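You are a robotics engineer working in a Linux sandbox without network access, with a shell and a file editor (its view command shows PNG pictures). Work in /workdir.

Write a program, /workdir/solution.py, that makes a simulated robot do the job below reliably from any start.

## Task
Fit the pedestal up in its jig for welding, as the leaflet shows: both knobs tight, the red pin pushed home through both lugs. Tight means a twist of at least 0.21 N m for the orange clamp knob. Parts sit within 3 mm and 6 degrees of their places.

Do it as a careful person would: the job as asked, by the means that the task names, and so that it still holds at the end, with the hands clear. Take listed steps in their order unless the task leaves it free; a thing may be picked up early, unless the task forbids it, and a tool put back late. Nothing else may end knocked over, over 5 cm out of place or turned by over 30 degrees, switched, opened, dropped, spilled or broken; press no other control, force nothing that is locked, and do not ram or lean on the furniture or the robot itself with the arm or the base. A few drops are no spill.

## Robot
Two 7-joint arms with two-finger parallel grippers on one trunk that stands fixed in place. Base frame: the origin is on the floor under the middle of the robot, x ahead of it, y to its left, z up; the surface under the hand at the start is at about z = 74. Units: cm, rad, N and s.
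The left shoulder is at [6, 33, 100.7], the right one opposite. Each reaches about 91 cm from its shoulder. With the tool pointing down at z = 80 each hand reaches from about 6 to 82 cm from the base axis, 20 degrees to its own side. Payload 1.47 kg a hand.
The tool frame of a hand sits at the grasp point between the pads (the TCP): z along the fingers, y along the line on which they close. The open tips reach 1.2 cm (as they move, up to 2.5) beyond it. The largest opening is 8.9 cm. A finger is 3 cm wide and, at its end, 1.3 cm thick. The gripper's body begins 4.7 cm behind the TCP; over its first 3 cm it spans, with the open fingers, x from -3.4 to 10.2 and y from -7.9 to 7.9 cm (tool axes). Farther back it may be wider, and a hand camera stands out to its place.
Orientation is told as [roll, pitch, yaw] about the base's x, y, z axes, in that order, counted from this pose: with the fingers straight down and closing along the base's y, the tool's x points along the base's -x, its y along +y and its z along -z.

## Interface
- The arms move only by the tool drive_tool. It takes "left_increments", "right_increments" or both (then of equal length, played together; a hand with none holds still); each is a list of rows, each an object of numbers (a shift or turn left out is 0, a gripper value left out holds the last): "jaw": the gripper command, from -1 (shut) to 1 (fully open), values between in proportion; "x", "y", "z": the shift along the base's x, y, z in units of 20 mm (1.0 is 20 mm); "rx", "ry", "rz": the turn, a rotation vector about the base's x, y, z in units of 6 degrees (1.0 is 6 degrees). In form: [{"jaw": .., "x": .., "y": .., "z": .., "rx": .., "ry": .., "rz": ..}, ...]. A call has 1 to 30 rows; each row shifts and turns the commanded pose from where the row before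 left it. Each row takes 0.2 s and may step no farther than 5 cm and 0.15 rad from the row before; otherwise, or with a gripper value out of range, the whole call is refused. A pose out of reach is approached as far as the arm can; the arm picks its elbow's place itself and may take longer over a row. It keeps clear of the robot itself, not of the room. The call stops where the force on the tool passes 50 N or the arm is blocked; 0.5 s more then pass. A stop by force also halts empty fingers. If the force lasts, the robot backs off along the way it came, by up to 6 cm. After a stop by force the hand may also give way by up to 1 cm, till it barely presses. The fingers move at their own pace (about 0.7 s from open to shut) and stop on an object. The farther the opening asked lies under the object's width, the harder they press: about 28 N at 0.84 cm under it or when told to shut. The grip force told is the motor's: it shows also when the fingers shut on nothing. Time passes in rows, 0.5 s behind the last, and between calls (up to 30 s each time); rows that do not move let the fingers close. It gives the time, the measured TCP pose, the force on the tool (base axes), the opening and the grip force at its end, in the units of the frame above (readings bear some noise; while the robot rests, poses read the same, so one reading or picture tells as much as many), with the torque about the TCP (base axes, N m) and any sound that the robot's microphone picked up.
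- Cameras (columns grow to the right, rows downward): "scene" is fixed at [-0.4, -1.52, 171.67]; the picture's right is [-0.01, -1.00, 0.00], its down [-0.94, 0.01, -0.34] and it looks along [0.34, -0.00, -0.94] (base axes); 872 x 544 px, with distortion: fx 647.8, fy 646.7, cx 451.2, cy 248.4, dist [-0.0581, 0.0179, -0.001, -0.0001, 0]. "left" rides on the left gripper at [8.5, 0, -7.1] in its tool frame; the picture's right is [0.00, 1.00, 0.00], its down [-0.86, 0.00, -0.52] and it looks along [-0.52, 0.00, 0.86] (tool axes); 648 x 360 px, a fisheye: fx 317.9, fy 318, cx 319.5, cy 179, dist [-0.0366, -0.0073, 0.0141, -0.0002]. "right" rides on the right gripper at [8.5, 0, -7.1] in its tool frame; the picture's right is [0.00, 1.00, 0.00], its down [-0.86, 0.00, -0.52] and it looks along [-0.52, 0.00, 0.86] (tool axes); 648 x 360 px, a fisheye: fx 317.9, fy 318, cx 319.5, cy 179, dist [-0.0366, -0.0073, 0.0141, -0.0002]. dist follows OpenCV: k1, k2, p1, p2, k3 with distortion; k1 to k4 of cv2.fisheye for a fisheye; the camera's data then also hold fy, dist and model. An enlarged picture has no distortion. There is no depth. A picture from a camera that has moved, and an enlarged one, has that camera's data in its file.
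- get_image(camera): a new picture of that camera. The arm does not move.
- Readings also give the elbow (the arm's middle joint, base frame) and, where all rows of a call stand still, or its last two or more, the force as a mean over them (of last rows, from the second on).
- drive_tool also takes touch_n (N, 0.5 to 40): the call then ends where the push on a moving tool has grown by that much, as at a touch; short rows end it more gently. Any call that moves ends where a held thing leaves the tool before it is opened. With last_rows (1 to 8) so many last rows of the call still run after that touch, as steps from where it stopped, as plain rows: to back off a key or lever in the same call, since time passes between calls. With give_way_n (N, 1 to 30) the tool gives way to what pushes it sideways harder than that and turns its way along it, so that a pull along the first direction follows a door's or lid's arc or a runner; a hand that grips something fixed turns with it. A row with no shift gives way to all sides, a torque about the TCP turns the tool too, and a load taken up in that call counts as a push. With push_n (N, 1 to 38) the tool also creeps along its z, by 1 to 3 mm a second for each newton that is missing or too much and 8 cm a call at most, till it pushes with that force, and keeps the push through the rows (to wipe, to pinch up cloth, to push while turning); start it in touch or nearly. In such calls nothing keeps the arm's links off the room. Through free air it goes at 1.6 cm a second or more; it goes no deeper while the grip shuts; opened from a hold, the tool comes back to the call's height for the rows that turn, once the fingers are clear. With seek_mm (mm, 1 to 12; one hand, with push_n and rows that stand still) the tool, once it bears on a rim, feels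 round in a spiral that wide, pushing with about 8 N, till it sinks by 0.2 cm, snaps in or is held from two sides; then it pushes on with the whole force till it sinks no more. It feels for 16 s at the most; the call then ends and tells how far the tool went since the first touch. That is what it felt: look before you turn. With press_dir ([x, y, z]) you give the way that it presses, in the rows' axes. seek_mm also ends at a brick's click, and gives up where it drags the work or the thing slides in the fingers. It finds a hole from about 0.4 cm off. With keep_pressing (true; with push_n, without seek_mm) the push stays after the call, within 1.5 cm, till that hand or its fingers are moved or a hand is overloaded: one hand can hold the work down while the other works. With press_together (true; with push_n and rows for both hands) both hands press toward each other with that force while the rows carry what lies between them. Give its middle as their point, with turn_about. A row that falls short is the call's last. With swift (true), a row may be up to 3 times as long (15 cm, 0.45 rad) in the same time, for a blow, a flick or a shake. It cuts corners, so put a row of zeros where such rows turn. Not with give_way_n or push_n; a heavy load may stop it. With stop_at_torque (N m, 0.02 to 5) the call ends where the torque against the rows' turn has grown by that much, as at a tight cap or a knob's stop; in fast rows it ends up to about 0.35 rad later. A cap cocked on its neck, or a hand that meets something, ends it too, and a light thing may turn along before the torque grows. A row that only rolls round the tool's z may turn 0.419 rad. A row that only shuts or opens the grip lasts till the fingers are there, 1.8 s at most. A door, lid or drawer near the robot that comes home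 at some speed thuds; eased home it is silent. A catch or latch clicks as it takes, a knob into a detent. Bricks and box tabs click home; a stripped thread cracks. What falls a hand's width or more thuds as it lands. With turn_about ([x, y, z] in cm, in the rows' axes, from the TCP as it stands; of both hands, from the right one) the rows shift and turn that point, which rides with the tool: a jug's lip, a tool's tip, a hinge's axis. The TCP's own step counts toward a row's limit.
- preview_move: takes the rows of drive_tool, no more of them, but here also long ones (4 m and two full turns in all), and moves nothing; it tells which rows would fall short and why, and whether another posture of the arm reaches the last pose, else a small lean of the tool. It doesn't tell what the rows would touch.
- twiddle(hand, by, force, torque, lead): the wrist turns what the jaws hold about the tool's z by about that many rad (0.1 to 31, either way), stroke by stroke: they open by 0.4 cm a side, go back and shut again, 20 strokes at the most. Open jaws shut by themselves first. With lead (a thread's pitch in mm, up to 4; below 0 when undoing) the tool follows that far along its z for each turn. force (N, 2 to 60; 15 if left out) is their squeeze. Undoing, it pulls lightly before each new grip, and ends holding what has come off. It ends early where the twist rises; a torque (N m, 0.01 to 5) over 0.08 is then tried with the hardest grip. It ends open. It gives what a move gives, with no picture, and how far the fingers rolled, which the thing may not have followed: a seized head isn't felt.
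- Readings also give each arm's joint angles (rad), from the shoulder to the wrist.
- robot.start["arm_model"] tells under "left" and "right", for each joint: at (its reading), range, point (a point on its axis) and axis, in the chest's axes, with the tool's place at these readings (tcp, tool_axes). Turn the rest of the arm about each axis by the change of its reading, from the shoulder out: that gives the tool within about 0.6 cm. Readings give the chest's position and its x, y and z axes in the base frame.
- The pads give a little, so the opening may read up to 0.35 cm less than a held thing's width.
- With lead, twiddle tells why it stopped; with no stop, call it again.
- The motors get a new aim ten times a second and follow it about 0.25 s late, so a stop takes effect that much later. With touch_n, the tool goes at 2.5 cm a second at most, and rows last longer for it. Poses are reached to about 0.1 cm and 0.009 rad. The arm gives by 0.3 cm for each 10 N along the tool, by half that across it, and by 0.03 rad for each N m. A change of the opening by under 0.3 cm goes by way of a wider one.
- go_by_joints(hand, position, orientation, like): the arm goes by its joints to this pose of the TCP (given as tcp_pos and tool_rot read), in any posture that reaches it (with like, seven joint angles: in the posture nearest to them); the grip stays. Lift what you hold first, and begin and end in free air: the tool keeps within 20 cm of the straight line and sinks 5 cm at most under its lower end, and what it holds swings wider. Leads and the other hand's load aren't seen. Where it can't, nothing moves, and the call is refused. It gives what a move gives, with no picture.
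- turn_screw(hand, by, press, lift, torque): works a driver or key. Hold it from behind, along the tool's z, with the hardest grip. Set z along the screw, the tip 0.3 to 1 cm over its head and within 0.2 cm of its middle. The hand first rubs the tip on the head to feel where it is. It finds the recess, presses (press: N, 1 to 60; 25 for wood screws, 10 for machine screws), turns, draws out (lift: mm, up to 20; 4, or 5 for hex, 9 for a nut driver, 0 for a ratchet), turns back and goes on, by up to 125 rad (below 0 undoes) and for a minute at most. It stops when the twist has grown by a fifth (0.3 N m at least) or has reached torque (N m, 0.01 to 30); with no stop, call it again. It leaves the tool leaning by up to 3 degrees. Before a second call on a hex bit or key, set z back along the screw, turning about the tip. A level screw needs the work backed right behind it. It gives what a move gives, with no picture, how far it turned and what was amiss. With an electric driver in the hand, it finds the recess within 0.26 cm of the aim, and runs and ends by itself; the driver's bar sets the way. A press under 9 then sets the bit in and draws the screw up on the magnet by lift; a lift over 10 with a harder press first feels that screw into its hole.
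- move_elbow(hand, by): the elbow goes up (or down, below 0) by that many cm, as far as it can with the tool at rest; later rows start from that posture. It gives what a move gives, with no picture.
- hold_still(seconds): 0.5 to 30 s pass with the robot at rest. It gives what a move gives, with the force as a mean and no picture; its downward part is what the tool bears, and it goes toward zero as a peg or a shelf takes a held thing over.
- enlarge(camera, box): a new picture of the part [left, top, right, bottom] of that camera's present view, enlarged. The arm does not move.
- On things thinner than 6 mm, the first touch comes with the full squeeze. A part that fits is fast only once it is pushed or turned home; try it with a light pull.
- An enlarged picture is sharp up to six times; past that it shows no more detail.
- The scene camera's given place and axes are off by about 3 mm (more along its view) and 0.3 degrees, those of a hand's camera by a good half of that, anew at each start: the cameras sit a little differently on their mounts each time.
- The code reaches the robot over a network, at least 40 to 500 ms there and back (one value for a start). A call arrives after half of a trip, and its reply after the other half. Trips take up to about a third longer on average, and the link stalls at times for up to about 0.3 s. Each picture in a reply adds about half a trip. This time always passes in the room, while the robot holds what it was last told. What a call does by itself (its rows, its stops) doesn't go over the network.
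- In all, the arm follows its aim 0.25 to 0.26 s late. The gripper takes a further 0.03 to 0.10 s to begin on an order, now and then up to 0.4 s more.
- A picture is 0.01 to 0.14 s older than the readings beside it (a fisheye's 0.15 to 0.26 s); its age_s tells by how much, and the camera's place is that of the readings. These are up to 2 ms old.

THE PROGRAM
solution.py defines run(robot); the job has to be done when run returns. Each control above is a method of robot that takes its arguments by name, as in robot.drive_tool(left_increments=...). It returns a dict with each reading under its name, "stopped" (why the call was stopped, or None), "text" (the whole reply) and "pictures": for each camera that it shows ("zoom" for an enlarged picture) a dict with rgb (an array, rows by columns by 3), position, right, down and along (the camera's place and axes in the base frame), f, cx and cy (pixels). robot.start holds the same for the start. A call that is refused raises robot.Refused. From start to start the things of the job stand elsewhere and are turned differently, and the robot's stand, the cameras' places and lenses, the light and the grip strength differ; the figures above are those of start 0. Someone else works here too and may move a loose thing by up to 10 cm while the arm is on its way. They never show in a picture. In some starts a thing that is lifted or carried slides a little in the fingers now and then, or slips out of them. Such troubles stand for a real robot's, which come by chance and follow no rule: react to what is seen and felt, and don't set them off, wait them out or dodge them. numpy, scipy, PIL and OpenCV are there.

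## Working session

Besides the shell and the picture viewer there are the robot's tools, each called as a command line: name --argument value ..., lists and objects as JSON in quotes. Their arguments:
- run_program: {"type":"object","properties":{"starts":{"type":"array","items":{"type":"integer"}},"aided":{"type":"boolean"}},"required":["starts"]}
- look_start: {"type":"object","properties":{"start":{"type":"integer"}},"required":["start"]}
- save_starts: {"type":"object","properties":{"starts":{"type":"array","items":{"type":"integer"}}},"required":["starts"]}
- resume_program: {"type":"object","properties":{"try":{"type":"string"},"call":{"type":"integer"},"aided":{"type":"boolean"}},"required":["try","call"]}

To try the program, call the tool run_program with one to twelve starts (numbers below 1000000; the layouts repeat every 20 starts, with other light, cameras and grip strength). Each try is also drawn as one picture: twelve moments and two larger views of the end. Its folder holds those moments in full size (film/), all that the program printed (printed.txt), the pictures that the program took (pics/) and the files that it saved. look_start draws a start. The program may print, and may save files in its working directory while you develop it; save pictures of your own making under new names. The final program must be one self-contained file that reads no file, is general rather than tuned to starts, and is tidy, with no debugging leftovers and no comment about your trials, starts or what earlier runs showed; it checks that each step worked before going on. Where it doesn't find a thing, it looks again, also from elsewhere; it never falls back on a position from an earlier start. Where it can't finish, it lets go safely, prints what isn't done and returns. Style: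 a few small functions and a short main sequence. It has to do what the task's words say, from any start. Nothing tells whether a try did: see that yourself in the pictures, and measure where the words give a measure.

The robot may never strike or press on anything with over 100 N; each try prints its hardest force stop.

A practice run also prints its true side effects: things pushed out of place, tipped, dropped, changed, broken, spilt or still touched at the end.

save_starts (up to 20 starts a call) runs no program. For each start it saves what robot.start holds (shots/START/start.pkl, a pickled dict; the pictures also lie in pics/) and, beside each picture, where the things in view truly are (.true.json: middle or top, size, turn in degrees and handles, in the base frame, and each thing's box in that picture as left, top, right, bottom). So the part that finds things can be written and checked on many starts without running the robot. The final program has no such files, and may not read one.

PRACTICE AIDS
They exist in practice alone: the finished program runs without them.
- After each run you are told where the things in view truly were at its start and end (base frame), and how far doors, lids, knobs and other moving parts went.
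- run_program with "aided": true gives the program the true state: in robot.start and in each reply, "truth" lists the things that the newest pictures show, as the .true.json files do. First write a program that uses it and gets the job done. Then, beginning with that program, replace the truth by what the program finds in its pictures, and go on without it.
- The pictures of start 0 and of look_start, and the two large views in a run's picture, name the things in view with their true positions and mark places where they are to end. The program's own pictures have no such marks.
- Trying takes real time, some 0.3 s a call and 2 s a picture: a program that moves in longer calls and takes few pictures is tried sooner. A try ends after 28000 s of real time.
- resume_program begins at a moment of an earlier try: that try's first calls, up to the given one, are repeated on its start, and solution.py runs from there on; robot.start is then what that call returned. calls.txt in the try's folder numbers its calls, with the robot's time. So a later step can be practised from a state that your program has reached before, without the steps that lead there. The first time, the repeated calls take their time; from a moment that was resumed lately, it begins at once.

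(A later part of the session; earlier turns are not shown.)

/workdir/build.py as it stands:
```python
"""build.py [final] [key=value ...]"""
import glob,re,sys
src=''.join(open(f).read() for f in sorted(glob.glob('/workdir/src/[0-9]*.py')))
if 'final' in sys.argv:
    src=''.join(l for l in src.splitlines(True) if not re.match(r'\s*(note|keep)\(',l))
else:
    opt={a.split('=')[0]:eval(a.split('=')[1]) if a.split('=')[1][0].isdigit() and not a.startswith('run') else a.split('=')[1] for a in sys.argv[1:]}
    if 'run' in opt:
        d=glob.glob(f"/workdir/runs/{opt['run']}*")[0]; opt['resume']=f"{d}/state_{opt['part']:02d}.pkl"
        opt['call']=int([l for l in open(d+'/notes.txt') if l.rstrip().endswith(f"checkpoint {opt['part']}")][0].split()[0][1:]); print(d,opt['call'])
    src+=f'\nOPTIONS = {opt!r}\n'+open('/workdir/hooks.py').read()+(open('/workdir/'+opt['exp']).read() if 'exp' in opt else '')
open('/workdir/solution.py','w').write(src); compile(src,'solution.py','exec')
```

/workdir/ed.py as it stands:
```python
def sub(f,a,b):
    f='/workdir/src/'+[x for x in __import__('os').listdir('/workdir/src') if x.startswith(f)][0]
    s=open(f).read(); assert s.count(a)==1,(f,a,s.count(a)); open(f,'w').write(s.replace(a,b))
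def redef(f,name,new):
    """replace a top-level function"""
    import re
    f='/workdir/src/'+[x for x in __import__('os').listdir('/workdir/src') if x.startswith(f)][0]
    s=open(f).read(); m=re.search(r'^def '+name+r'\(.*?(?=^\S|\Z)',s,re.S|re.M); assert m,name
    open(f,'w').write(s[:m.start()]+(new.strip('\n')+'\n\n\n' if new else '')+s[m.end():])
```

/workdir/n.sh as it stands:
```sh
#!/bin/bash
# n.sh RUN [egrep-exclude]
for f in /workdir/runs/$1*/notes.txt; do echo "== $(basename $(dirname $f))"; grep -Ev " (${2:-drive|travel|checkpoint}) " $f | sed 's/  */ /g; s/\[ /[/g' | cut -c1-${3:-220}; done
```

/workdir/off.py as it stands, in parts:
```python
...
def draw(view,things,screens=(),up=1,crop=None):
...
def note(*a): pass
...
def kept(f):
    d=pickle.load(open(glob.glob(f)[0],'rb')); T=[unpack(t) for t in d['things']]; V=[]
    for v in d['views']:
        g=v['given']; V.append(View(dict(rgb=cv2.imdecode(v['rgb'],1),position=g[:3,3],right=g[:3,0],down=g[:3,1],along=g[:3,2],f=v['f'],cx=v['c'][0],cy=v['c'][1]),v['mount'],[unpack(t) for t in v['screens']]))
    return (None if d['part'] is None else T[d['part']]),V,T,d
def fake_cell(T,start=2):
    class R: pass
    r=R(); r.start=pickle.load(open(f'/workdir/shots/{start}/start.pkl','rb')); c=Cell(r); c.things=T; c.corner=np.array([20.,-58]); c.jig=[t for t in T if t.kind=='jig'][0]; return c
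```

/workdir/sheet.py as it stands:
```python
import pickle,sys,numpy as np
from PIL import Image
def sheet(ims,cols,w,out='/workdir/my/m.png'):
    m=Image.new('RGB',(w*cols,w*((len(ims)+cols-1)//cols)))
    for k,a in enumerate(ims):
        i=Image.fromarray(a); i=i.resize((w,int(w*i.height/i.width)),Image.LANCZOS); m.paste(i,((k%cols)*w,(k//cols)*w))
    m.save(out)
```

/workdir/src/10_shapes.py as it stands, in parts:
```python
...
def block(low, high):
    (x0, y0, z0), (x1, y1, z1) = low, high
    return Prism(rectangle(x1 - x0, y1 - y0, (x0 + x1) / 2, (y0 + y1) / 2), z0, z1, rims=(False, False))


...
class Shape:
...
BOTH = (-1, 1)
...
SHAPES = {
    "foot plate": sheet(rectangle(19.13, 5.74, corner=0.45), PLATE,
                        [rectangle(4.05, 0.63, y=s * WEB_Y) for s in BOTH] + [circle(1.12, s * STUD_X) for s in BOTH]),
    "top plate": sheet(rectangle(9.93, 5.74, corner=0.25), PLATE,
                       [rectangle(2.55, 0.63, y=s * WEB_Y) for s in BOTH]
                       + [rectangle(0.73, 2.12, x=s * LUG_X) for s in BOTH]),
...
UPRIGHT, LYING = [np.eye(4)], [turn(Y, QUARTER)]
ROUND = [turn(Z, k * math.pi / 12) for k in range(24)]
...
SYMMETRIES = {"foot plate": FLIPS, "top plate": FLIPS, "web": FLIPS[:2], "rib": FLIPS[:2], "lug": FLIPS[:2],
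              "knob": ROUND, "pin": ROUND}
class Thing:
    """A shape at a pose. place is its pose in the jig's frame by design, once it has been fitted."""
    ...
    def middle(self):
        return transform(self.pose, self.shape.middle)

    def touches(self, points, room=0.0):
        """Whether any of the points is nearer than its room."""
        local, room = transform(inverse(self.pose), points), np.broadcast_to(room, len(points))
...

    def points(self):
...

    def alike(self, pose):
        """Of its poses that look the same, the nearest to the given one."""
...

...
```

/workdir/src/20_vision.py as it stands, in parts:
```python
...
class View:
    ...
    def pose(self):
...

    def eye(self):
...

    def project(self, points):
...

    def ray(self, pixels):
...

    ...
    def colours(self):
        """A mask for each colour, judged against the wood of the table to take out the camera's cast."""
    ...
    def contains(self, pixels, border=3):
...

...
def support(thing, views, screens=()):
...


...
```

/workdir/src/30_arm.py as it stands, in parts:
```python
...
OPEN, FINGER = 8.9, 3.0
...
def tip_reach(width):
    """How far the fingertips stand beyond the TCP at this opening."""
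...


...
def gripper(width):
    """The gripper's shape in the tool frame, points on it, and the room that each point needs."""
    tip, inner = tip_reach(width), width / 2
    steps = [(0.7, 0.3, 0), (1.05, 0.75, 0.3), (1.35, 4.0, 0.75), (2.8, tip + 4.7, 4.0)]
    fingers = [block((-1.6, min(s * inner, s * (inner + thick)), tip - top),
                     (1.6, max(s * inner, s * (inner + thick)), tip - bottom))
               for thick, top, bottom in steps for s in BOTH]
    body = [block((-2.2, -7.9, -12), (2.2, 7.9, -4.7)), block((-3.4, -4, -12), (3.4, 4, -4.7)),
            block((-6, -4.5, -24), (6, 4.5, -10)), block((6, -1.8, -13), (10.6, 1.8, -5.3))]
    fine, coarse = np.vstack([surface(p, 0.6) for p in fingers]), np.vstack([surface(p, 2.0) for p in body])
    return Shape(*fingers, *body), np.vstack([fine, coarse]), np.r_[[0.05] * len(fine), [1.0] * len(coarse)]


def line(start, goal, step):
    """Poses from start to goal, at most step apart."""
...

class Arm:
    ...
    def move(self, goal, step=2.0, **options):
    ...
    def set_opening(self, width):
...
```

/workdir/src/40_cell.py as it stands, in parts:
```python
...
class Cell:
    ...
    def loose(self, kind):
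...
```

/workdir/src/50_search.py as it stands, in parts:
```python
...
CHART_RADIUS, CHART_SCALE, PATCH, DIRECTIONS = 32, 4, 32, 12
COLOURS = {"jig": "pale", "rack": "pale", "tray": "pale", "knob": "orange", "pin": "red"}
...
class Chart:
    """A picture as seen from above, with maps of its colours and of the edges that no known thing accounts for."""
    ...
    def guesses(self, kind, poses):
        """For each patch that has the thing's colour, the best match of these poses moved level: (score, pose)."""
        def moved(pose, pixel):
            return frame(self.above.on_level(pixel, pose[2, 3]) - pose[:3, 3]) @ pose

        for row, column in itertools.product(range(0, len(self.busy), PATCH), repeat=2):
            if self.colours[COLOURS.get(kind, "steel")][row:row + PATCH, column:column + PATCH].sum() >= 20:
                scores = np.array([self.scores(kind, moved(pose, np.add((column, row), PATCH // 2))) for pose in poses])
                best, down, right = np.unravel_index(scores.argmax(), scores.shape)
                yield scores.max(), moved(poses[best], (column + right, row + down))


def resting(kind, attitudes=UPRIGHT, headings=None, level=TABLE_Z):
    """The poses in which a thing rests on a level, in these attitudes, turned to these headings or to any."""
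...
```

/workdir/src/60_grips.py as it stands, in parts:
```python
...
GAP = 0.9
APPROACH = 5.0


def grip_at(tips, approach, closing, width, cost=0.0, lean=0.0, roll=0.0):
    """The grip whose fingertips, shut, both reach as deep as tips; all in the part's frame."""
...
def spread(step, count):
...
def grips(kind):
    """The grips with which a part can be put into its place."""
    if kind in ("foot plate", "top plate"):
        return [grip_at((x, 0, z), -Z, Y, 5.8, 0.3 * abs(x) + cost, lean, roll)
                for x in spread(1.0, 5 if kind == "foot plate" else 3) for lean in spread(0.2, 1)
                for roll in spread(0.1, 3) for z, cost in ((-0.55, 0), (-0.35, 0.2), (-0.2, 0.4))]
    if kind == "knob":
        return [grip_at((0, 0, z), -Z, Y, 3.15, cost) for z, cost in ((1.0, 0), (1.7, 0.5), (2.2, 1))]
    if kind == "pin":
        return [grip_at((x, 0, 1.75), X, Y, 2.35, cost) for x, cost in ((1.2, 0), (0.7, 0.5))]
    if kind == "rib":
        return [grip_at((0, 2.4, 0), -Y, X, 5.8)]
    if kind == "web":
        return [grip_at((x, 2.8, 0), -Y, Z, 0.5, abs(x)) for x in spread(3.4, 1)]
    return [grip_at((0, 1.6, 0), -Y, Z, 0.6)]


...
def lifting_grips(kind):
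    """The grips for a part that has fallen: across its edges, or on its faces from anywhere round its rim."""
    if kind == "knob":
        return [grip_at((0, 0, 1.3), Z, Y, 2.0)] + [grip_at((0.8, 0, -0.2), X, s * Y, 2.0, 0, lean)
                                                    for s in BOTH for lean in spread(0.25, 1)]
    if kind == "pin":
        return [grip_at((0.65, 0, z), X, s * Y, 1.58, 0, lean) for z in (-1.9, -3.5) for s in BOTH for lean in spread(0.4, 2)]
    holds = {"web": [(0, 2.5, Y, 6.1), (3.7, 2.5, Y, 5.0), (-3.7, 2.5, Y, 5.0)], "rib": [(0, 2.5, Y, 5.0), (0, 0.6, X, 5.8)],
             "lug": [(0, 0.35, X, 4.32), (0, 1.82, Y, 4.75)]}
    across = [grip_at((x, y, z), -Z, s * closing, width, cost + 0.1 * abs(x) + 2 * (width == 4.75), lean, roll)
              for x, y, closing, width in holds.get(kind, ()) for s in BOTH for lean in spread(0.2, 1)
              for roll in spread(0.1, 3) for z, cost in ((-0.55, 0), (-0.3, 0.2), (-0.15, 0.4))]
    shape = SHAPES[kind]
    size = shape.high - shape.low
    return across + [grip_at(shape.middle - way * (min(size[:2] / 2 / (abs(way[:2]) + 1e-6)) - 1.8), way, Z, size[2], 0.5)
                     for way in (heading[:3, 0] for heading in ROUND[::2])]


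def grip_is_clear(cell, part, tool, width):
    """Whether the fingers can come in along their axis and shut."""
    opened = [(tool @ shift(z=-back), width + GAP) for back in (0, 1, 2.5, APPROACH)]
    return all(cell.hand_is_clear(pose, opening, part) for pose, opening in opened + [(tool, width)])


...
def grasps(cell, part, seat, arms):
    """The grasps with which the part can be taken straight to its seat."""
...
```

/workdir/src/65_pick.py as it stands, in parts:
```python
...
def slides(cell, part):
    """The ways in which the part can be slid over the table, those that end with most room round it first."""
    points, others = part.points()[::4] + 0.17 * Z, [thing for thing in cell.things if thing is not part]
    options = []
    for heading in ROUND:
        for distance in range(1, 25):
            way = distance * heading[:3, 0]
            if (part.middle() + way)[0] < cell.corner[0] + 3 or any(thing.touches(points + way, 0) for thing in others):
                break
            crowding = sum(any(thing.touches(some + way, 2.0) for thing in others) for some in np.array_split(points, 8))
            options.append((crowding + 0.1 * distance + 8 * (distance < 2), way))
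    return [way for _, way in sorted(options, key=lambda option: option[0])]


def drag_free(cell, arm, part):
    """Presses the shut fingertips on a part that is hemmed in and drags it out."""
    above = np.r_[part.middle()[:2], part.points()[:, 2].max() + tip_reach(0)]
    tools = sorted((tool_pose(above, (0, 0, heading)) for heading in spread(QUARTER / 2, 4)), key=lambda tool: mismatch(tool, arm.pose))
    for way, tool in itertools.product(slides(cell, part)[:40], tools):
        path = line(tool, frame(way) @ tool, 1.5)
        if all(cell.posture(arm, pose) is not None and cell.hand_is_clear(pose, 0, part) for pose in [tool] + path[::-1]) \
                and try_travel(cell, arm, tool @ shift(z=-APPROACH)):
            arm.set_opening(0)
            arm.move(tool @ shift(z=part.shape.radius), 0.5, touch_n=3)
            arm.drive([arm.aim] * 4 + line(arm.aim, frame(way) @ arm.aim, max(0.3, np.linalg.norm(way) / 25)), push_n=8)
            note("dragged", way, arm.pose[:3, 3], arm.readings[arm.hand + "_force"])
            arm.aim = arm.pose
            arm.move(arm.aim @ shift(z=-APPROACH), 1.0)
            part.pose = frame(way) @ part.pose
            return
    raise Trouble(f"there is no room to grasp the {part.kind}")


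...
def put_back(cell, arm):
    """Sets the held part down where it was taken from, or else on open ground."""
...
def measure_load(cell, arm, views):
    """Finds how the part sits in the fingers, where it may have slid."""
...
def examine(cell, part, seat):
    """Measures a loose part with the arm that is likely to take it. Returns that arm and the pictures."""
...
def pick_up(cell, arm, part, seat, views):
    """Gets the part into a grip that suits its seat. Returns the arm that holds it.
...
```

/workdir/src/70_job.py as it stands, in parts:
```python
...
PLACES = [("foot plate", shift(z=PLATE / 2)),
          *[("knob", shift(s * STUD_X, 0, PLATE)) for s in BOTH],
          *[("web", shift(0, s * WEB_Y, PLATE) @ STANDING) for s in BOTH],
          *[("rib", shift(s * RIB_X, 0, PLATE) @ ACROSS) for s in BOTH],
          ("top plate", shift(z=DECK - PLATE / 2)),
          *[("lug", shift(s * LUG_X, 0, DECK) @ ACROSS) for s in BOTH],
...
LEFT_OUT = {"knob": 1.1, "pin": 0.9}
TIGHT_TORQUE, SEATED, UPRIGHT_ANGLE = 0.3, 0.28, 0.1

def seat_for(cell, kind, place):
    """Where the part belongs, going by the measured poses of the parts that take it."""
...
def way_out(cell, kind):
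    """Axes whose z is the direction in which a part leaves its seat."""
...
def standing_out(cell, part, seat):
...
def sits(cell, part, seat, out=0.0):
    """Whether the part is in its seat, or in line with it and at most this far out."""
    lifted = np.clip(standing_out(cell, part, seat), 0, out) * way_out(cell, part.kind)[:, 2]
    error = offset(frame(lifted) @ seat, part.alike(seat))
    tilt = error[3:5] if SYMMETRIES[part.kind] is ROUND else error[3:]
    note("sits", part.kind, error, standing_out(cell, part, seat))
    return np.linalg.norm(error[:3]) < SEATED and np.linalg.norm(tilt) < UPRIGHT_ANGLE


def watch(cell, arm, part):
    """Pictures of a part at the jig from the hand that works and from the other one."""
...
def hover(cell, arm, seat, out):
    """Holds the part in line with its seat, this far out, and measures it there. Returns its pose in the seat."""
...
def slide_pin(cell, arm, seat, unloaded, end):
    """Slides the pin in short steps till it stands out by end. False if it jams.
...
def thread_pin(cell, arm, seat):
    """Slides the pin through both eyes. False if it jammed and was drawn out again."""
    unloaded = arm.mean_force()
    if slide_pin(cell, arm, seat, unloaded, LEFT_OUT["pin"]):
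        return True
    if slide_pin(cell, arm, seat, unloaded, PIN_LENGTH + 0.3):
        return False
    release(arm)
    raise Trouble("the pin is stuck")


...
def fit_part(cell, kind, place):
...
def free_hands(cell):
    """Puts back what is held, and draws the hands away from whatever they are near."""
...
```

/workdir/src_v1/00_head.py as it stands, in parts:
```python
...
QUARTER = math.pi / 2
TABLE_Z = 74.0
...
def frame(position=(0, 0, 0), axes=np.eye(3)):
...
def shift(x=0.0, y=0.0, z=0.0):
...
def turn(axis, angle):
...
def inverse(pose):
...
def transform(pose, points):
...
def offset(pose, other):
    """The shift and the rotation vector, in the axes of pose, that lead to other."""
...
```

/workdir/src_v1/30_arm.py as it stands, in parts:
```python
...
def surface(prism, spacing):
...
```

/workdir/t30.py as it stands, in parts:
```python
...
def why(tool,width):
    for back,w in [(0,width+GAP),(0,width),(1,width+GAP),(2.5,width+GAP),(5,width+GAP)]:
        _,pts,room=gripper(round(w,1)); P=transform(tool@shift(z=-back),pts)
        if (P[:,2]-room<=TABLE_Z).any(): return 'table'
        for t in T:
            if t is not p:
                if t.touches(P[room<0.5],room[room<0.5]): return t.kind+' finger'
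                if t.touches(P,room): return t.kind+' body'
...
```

```bash
cd /workdir && ./n.sh 028 'drive|travel' 330; python3 - <<'E'
from off import *
ims=[]
for f in ('k004_found*',):
    p,V,T,d=kept('runs/027_start9/'+f)
    pin=Thing('pin',frame((40.4,-27,76.35))@turn(Y,-QUARTER)@frame(-SHAPES['pin'].middle))
    for v in V:
        if v.contains(v.project(pin.middle())[0]): print(support(pin,[v])); ims.append(draw(v,[pin],T,4,2.5))
contact(ims,3,400)
E
```

```text
== 028_start9
#68 t128 c2 tip 0.070 6.760 [(np.float64(-0.06), [-0.6, -1.6, 3.0]), (np.float64(0.05), [0.5, -3.0, 6.6])]
#83 t146 c2 tip 0.340 6.750 [(np.float64(-0.06), [-0.3, 0.1, 2.5]), (np.float64(-0.02), [0.6, -1.5, 6.0])]
#98 t164 c2 tip 0.570 6.760 [(np.float64(-0.03), [-0.0, -0.3, 1.6]), (np.float64(-0.01), [-0.3, 0.1, 5.2])]
#117 t187 c2 tip 0.810 6.730 [(np.float64(0.05), [-1.6, 0.5, 0.5]), (np.float64(0.3), [-1.2, 0.3, 2.5]), (np.float64(0.38), [-1.1, -0.2, 2.6]), (np.float64(0.42), [-0.8, -1.1, 3.8])]
#138 t212 c2 tip 0.790 6.810 [(np.float64(0.16), [-1.7, 1.0, 0.5]), (np.float64(0.2), [-1.6, 0.1, 1.4]), (np.float64(0.35), [-1.7, 0.6, 1.6]), (np.float64(0.41), [-0.8, -0.4, 3.5]), (np.float64(0.44), [-0.4, -0.0, 6.0])]
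#157 t235 c2 tip 1.100 6.730 [(np.float64(0.1), [-1.5, 1.1, 0.7]), (np.float64(0.19), [-1.2, -0.2, 1.4]), (np.float64(0.35), [-1.6, 0.4, 1.4]), (np.float64(0.38), [-0.8, -0.7, 4.1])]
#186 t270 c2 tip 1.280 6.700 [(np.float64(1.27), [-2.0, 0.6, 0.8])]
#215 t306 c2 tip 1.440 6.700 [(np.float64(1.23), [0.0, 0.4, 0.0])]
#218 t312 c2 END
0.06860803313837015
0.04692201947947273
0.09332173576177258
```

View /workdir/my/m.png

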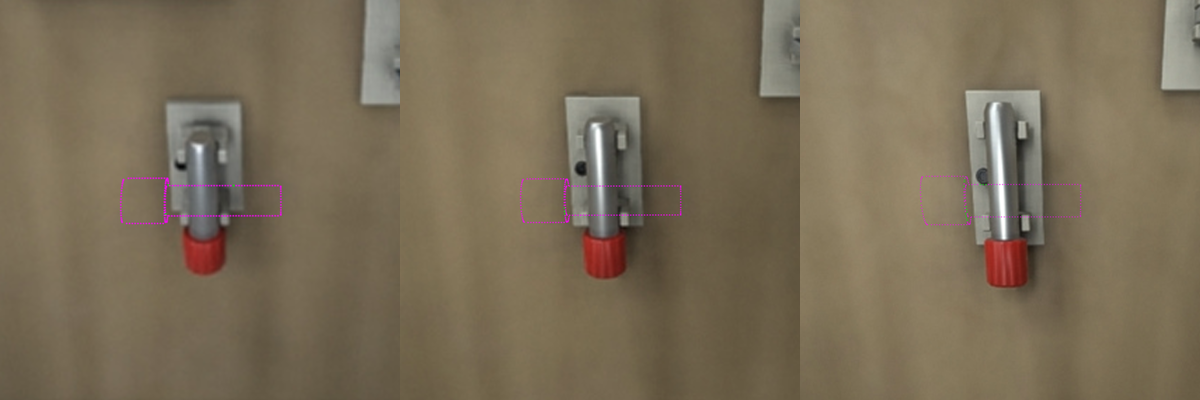

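```bash
cd /workdir && python3 - <<'E'
from ed import *
sub('30','''    """The gripper's shape in the tool frame, points on it, and the room that each point needs."""
    tip, inner = tip_reach(width), width / 2
    steps = [(0.7, 0.3, 0), (1.05, 0.75, 0.3), (1.35, 4.0, 0.75), (2.8, tip + 4.7, 4.0)]''',
'''    """The gripper's shape in the tool frame, points on it, and the room that each point needs.

    The fingers are taken a little thicker than they are, and a little shorter: the tips may brush the ground.
    """
    tip, inner = tip_reach(width), width / 2
    steps = [(0.9, 0.25, 0.1), (1.45, 4.0, 0.25), (2.8, tip + 4.7, 4.0)]''')
sub('60','''for roll in spread(0.1, 3) for z, cost in ((-0.55, 0), (-0.35, 0.2), (-0.2, 0.4))]''','''for roll in spread(0.07, 5) for z, cost in EDGE_DEPTHS]''')
sub('60','''for roll in spread(0.1, 3) for z, cost in ((-0.55, 0), (-0.3, 0.2), (-0.15, 0.4))]''','''for roll in spread(0.1, 3) for z, cost in EDGE_DEPTHS]''')
sub('60','''APPROACH = 5.0
''','''APPROACH = 5.0
# How far beyond a sheet's middle the fingertips may come when they take it by the edges, and at what cost.
EDGE_DEPTHS = ((-0.55, 0), (-0.37, 0.2), (-0.24, 0.4), (-0.12, 0.8), (-0.02, 1.4))
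''')
sub('70','''    if slide_pin(cell, arm, seat, unloaded, LEFT_OUT["pin"]):
        return True
''','''    for _ in range(2):
        if not slide_pin(cell, arm, seat, unloaded, 0.2):
            break
        measure_load(cell, arm, watch(cell, arm, arm.load))
        if standing_out(cell, arm.load, seat) < 0.5:
            return True
''')
sub('70','''    lifted = np.clip(standing_out(cell, part, seat), 0, out) * way_out(cell, part.kind)[:, 2]
    error = offset(frame(lifted) @ seat, part.alike(seat))
    tilt = error[3:5] if SYMMETRIES[part.kind] is ROUND else error[3:]
    note("sits", part.kind, error, standing_out(cell, part, seat))
    return np.linalg.norm(error[:3]) < SEATED and np.linalg.norm(tilt) < UPRIGHT_ANGLE''',
'''    *aside, along = (part.pose - seat)[:3, 3] @ way_out(cell, part.kind)
    tilt = offset(seat, part.alike(seat))[3:5 if SYMMETRIES[part.kind] is ROUND else 6]
    note("sits", part.kind, np.r_[aside, along], tilt)
    return -SEATED < along < out + SEATED and math.hypot(*aside) < PLAY and np.linalg.norm(tilt) < UPRIGHT_ANGLE''')
sub('70','TIGHT_TORQUE, SEATED, UPRIGHT_ANGLE = 0.3, 0.28, 0.1','TIGHT_TORQUE, SEATED, PLAY, UPRIGHT_ANGLE = 0.3, 0.28, 0.35, 0.1')
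sub('65','''            arm.move(arm.aim @ shift(z=-APPROACH), 1.0)
            part.pose''','''            arm.move(arm.aim @ shift(z=-APPROACH), 1.0)
            arm.set_opening(OPEN)
            part.pose''')
sub('65','''options.append((crowding + 0.1 * distance + 8 * (distance < 2), way))''','''options.append((crowding + 0.05 * abs(distance - 6) + 8 * (distance < 2), way))''')
sub('65','''any(thing.touches(points + way, 0) for thing in others):''','''any(thing.touches(points + way, -0.1) for thing in others):''')
sub('65','''part.points()[::4] + 0.17 * Z''','''part.points()[::4] + 0.1 * Z''')
E
for f in runs/027_start7/k005* runs/027_start9/k005* runs/027_start9/k006* runs/027_start9/k017*; do time python3 t30.py $f; done 2>&1 | grep -v -E "^(user|sys|$)"
```

```text
[ 53.738 -10.004  75.331] [0.008 0.341 0.94 ]
Counter({'table': 8850, 'jig finger': 1674, 'web body': 220, 'rib finger': 146})
real	0m5.999s
[27.354 20.122 75.341] [-0.    -0.369  0.929]
Counter({'table': 9786, 'tray finger': 866, "free ['right'][]": 118, "free ['right']['right']": 100, 'free [][]': 14, "free ['right', 'left']['right', 'left']": 4, "free ['left']['left']": 2})
(1.92, "free ['right']['right']", array([-0.24,  0.  ,  1.84]))
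(1.92, "free ['right']['right']", array([ 0.24, -0.  , -1.3 ]))
(1.96, 'free [][]', array([-0.31,  0.  ,  1.84]))
(1.96, "free ['right']['right']", array([ 0.31, -0.  , -1.3 ]))
(2.22, "free ['right']['right']", array([-0.24,  0.  ,  1.84]))
(2.22, "free ['right']['right']", array([ 0.24, -0.  , -1.3 ]))
real	0m31.383s
[25.14  20.393 74.299] [-0. -0.  1.]
Counter({'table': 10262, 'tray finger': 600, "free ['right']['right']": 28})
(1.4, "free ['right']['right']", array([-0.  ,  0.  ,  1.69]))
(1.4, "free ['right']['right']", array([ 0.  , -0.  , -1.45]))
(1.6, "free ['right']['right']", array([ 0.  , -0.  , -1.45]))
(1.6, "free ['right']['right']", array([-0.  ,  0.  ,  1.69]))
(1.7, "free ['right']['right']", array([-0.  ,  0.  ,  1.69]))
(1.7, "free ['right']['right']", array([ 0.  , -0.  , -1.45]))
real	0m8.796s
[23.794 19.356 74.308] [0. 0. 1.]
Counter({'table': 10486, "free ['right']['right']": 290, 'tray finger': 96, "free ['right', 'left']['right', 'left']": 18})
(0.4, "free ['right']['right']", array([ 0.  , -0.  ,  1.66]))
(0.4, "free ['right']['right']", array([ 0.  , -0.  ,  1.66]))
(0.4, "free ['right']['right']", array([ 0.  , -0.  ,  1.66]))
(0.4, "free ['right']['right']", array([-0.  ,  0.  , -1.48]))
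(0.4, "free ['right']['right']", array([-0.  ,  0.  , -1.48]))
(0.4, "free ['right']['right']", array([-0.  ,  0.  , -1.48]))
real	0m41.228s
```

```bash
cd /workdir && cat > t31.py <<'E'
from off import *
def model(width):
    tip, inner = tip_reach(width), width / 2
    steps = [(0.9, 0.25, 0.1), (1.45, 3.6, 0.25), (2.4, 4.7, 3.6), (3.6, 8.0, 4.7)]
    f=[((-1.6, min(s*inner, s*(inner+t)), tip-top),(1.6, max(s*inner, s*(inner+t)), tip-b)) for t,top,b in steps for s in BOTH]
    return f+[((-3.4,-5.5,-12),(3.4,5.5,-6.0))]
ims=[]
for f,w in (('runs/027_start9/k019*',5.8),('runs/027_start9/k020*',5.8)):
    p,V,T,d=kept(f); v=V[0]; im=v.rgb.copy(); g=v.screens[0]
    im=cv2.resize((255*(im/255.)**0.55).astype(np.uint8),None,fx=1.5,fy=1.5)
    for lo,hi in model(w):
        c=np.array(list(itertools.product(*zip(lo,hi)))); px=v.project(transform(g.pose,c))[0]*1.5
        for i,j in itertools.combinations(range(8),2):
            if bin(i^j).count('1')==1: cv2.line(im,tuple(px[i].astype(int)),tuple(px[j].astype(int)),(0,255,0),1,cv2.LINE_AA)
    ims.append(im)
contact(ims,2,900)
E
python3 t31.py
```

```text
(no output)
```

View /workdir/my/m.png

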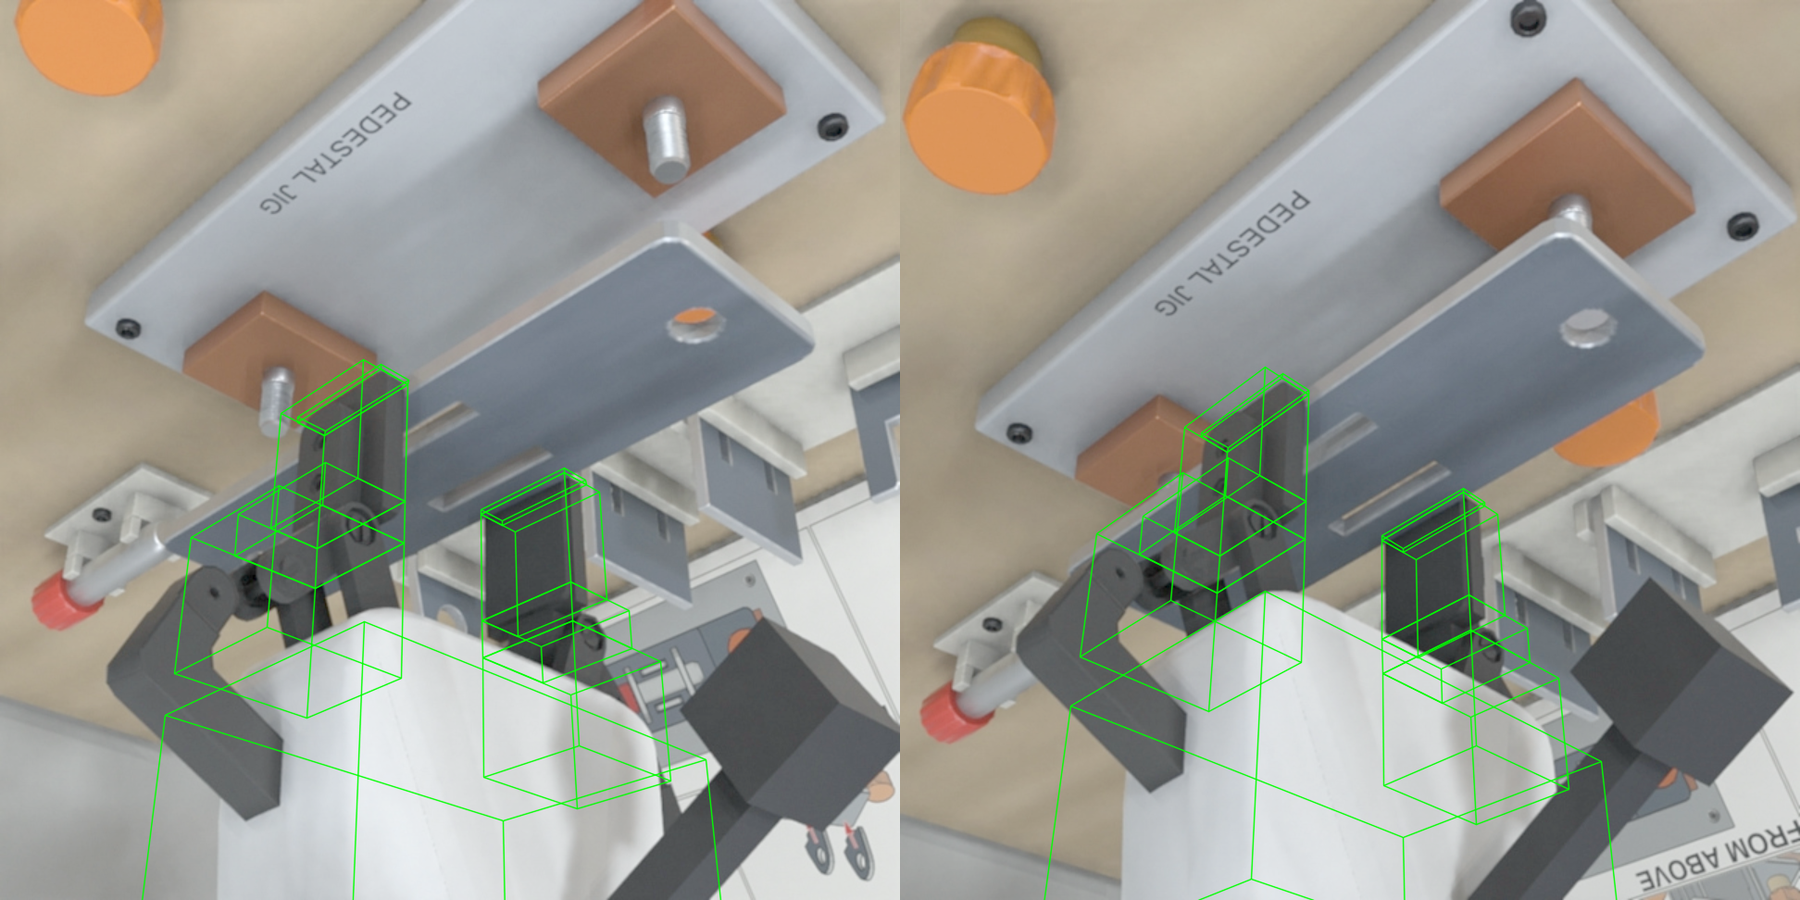

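```bash
cd /workdir && cat > t32.py <<'E'
from off import *
p,V,T,d=kept('runs/027_start9/k019*'); v=V[0]; g=v.screens[0]; inv=inverse(g.pose); eye=transform(inv,v.eye()); print(eye, v.rgb.shape)
for name,px in dict(endtop=(205,568),hole=(215,594),outer=(178,585),elbow=(108,665),elbow2=(110,685),inner=(185,655),base=(247,820),base2=(280,805),screw=(360,527),joint=(283,570)).items():
    r=inv[:3,:3]@v.ray(np.array(px)*v.rgb.shape[0]/900.)
    print(name,*[(eye+r*(x-eye[0])/r[0]).round(1) for x in (-0.7,0,0.7,1.5)])
E
python3 t32.py
```

```text
[ 21.116 -20.453 -17.067] (648, 648, 3)
endtop [-0.7 -6.6 -3.7] [ 0.  -7.1 -4.1] [ 0.7 -7.5 -4.6] [ 1.5 -8.  -5.1]
hole [-0.7 -6.3 -4.2] [ 0.  -6.8 -4.6] [ 0.7 -7.2 -5. ] [ 1.5 -7.7 -5.5]
outer [-0.7 -7.2 -4.3] [ 0.  -7.7 -4.7] [ 0.7 -8.1 -5.2] [ 1.5 -8.6 -5.6]
elbow [-0.7 -8.6 -6.6] [ 0.  -9.  -6.9] [ 0.7 -9.3 -7.2] [ 1.5 -9.8 -7.6]
elbow2 [-0.7 -8.5 -7. ] [ 0.  -8.8 -7.3] [ 0.7 -9.2 -7.6] [ 1.5 -9.7 -8. ]
inner [-0.7 -6.9 -5.8] [ 0.  -7.3 -6.2] [ 0.7 -7.7 -6.5] [ 1.5 -8.2 -7. ]
base [-0.7 -4.9 -8.9] [ 0.  -5.4 -9.1] [ 0.7 -5.9 -9.4] [ 1.5 -6.5 -9.7]
base2 [-0.7 -4.1 -8.4] [ 0.  -4.7 -8.6] [ 0.7 -5.2 -8.9] [ 1.5 -5.8 -9.2]
screw [-0.7 -2.3 -1. ] [ 0.  -2.9 -1.5] [ 0.7 -3.5 -2. ] [ 1.5 -4.1 -2.6]
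joint [-0.7 -4.5 -3. ] [ 0.  -5.1 -3.4] [ 0.7 -5.6 -3.9] [ 1.5 -6.2 -4.4]
```

```bash
cd /workdir && python3 - <<'E'
from ed import *
redef('30','gripper','''
def gripper(width):
    """The gripper's shape in the tool frame, points on it, and the room that each point needs.

    The fingers are taken a little thicker than they are, and a little shorter: the tips may brush the ground.
    """
    tip, inner = tip_reach(width), width / 2
    steps = [(0.9, 0.25, 0.1), (1.45, 3.7, 0.25), (2.3, 5.0, 3.7), (3.5, tip + 4.7, 5.0)]
    fingers = [block((-1.6, min(s * inner, s * (inner + thick)), tip - top),
                     (1.6, max(s * inner, s * (inner + thick)), tip - bottom))
               for thick, top, bottom in steps for s in BOTH]
    knuckles = [block((-0.9, -7.9, -10), (0.9, 7.9, -4.5)), block((-0.9, -9.2, -8.5), (0.9, 9.2, -6.3))]
    body = [block((-3.4, -4.8, -12), (3.4, 4.8, -5.3)), block((-6, -4.5, -24), (6, 4.5, -10)),
            block((6, -1.8, -13), (10.6, 1.8, -5.3))]
    groups = ((fingers, 0.6, 0.05), (knuckles, 1.2, 0.5), (body, 2.0, 1.0))
    skins = [(surface(prism, spacing), room) for prisms, spacing, room in groups for prism in prisms]
    return (Shape(*fingers, *knuckles, *body), np.vstack([points for points, _ in skins]),
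            np.concatenate([np.full(len(points), room) for points, room in skins]))
''')
E
sed -i 's/room<0.5/room<0.3/g' t30.py; grep -n -B2 "^def gripper" src/30_arm.py; python3 -c "
from off import *
print(len(gripper(5.8)[1]))"; for f in runs/027_start7/k005* ; do time python3 t30.py $f; done 2>&1 | grep -v -E "^(user|sys|$)"
```

```text
16-
17-@functools.lru_cache(None)
18:def gripper(width):
1676
[ 53.738 -10.004  75.331] [0.008 0.341 0.94 ]
Counter({'table': 8866, 'jig finger': 1686, 'rib finger': 148, 'web body': 132, 'web finger': 34, "free ['right', 'left']['right', 'left']": 20, "free ['right']['right']": 4})
(1.66, "free ['right', 'left']['right', 'left']", array([ 0.28, -0.01,  1.58]))
(1.66, "free ['right', 'left']['right', 'left']", array([-0.28,  0.01, -1.56]))
(1.7, "free ['right']['right']", array([ 0.35, -0.01,  1.58]))
(1.7, "free ['right']['right']", array([-0.35,  0.01, -1.56]))
(1.82, "free ['right', 'left']['right', 'left']", array([ 0.21, -0.01,  1.58]))
(1.82, "free ['right', 'left']['right', 'left']", array([-0.21,  0.01, -1.56]))
real	0m10.629s
```

```bash
cd /workdir && python3 - <<'E'
from ed import *
sub('60','for pose, opening in opened + [(tool, width)])','for pose, opening in [(tool, width)] + opened)')
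E
cat > t33.py <<'E'
import off
from off import *
off.note=lambda *a: print(*a)
p,V,T,d=kept('runs/027_start9/k004*'); cell=fake_cell([t for t in T if t.kind in('jig','wall','leaflet','clutter')]); cell.corner=np.array([20,-48.])
charts=[Chart(cell,v) for v in V]; cell.things=T
for c in charts:
    print(c.colours['red'].sum(), [(round(float(s),2),transform(p,SHAPES['pin'].middle).round(1).tolist(),p[:2,2].round(2).tolist()) for s,p in c.guesses('pin',resting('pin',LYING,level=TABLE_Z+1.2))])
contact([c.above.rgb for c in charts]+[np.dstack([c.colours['red'],c.colours['orange'],c.colours['steel']]).astype(np.uint8)*255 for c in charts],4,320)
E
python3 t33.py
```

```text
10 []
37 [(0.08, [65.4, -19.8, 76.4], [-0.95, 0.32])]
132 [(0.11, [63.5, -15.2, 76.4], [-0.13, -0.99]), (0.23, [37.2, -30.1, 76.4], [1.0, 0.0])]
103 [(0.32, [40.5, -33.3, 76.4], [-0.01, 1.0])]
```

View /workdir/my/m.png

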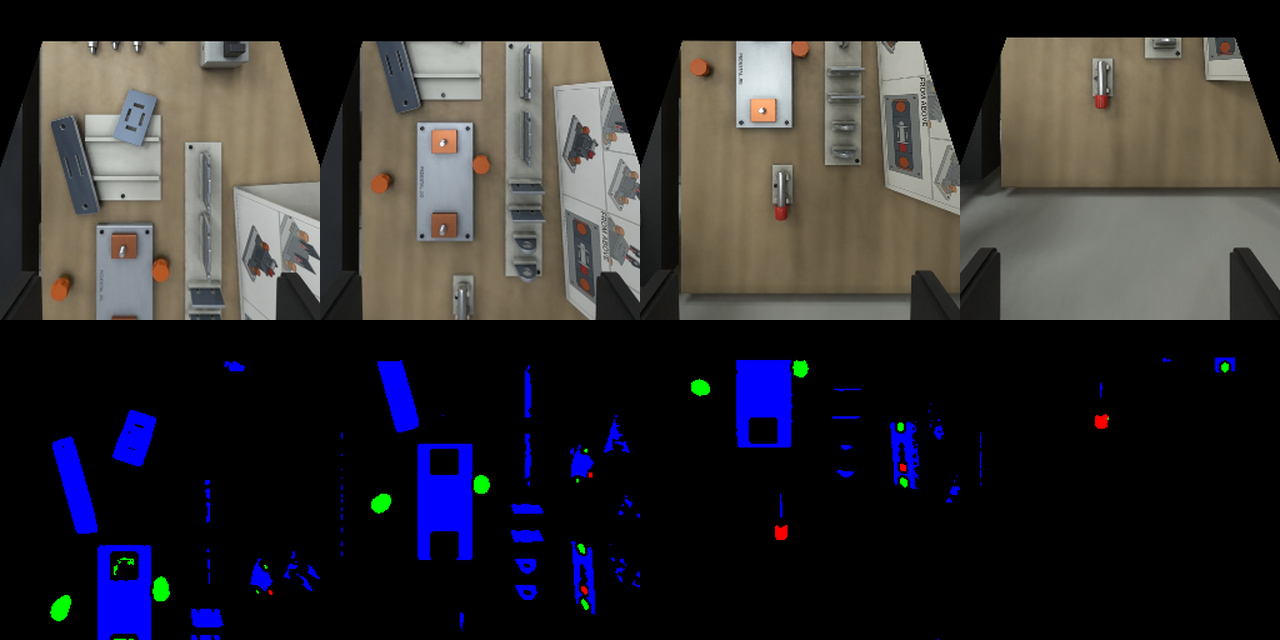

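```bash
cd /workdir && python3 - <<'E'
from ed import *
sub('50','''        for row, column in itertools.product(range(0, len(self.busy), PATCH), repeat=2):
            if self.colours[COLOURS.get(kind, "steel")][row:row + PATCH, column:column + PATCH].sum() >= 20:''',
'''        coloured = np.pad(self.colours[COLOURS.get(kind, "steel")], 6)
        for row, column in itertools.product(range(0, len(self.busy), PATCH), repeat=2):
            if coloured[row:row + PATCH + 12, column:column + PATCH + 12].sum() >= 30:''')
E
python3 t33.py; cat > e_plates.py <<'E'

def assemble(cell):
    for kind, place in PLACES:
        if kind in ("foot plate", "top plate", "knob", "pin"):
            seat = seat_for(cell, kind, place)
            for part in cell.loose(kind):
                g = next(grasps(cell, part, seat, cell.arms), None)
                note("GRASP", kind, part.middle(), part.pose[2, :3], g and (g.arm.hand, g.grip.cost))
    for kind in ("foot plate", "top plate"):
        try:
            place = [p for k, p in PLACES if k == kind][0]
            seat = seat_for(cell, kind, place)
            part = cell.loose(kind)[0]
            if kind == "foot plate":
                fit_part(cell, kind, place)
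            else:
                arm, views = examine(cell, part, seat)
                arm = pick_up(cell, arm, part, seat, views)
                hover(cell, arm, seat, 1.75)
                put_back(cell, arm)
            print(kind, "ok")
        except Trouble as t:
            note("SETBACK", t); print(kind, t); free_hands(cell)
E
python3 build.py exp=e_plates.py
```

```text
10 []
37 []
132 [(0.23, [37.2, -30.1, 76.4], [1.0, 0.0])]
103 [(0.32, [40.5, -33.3, 76.4], [-0.01, 1.0])]
```

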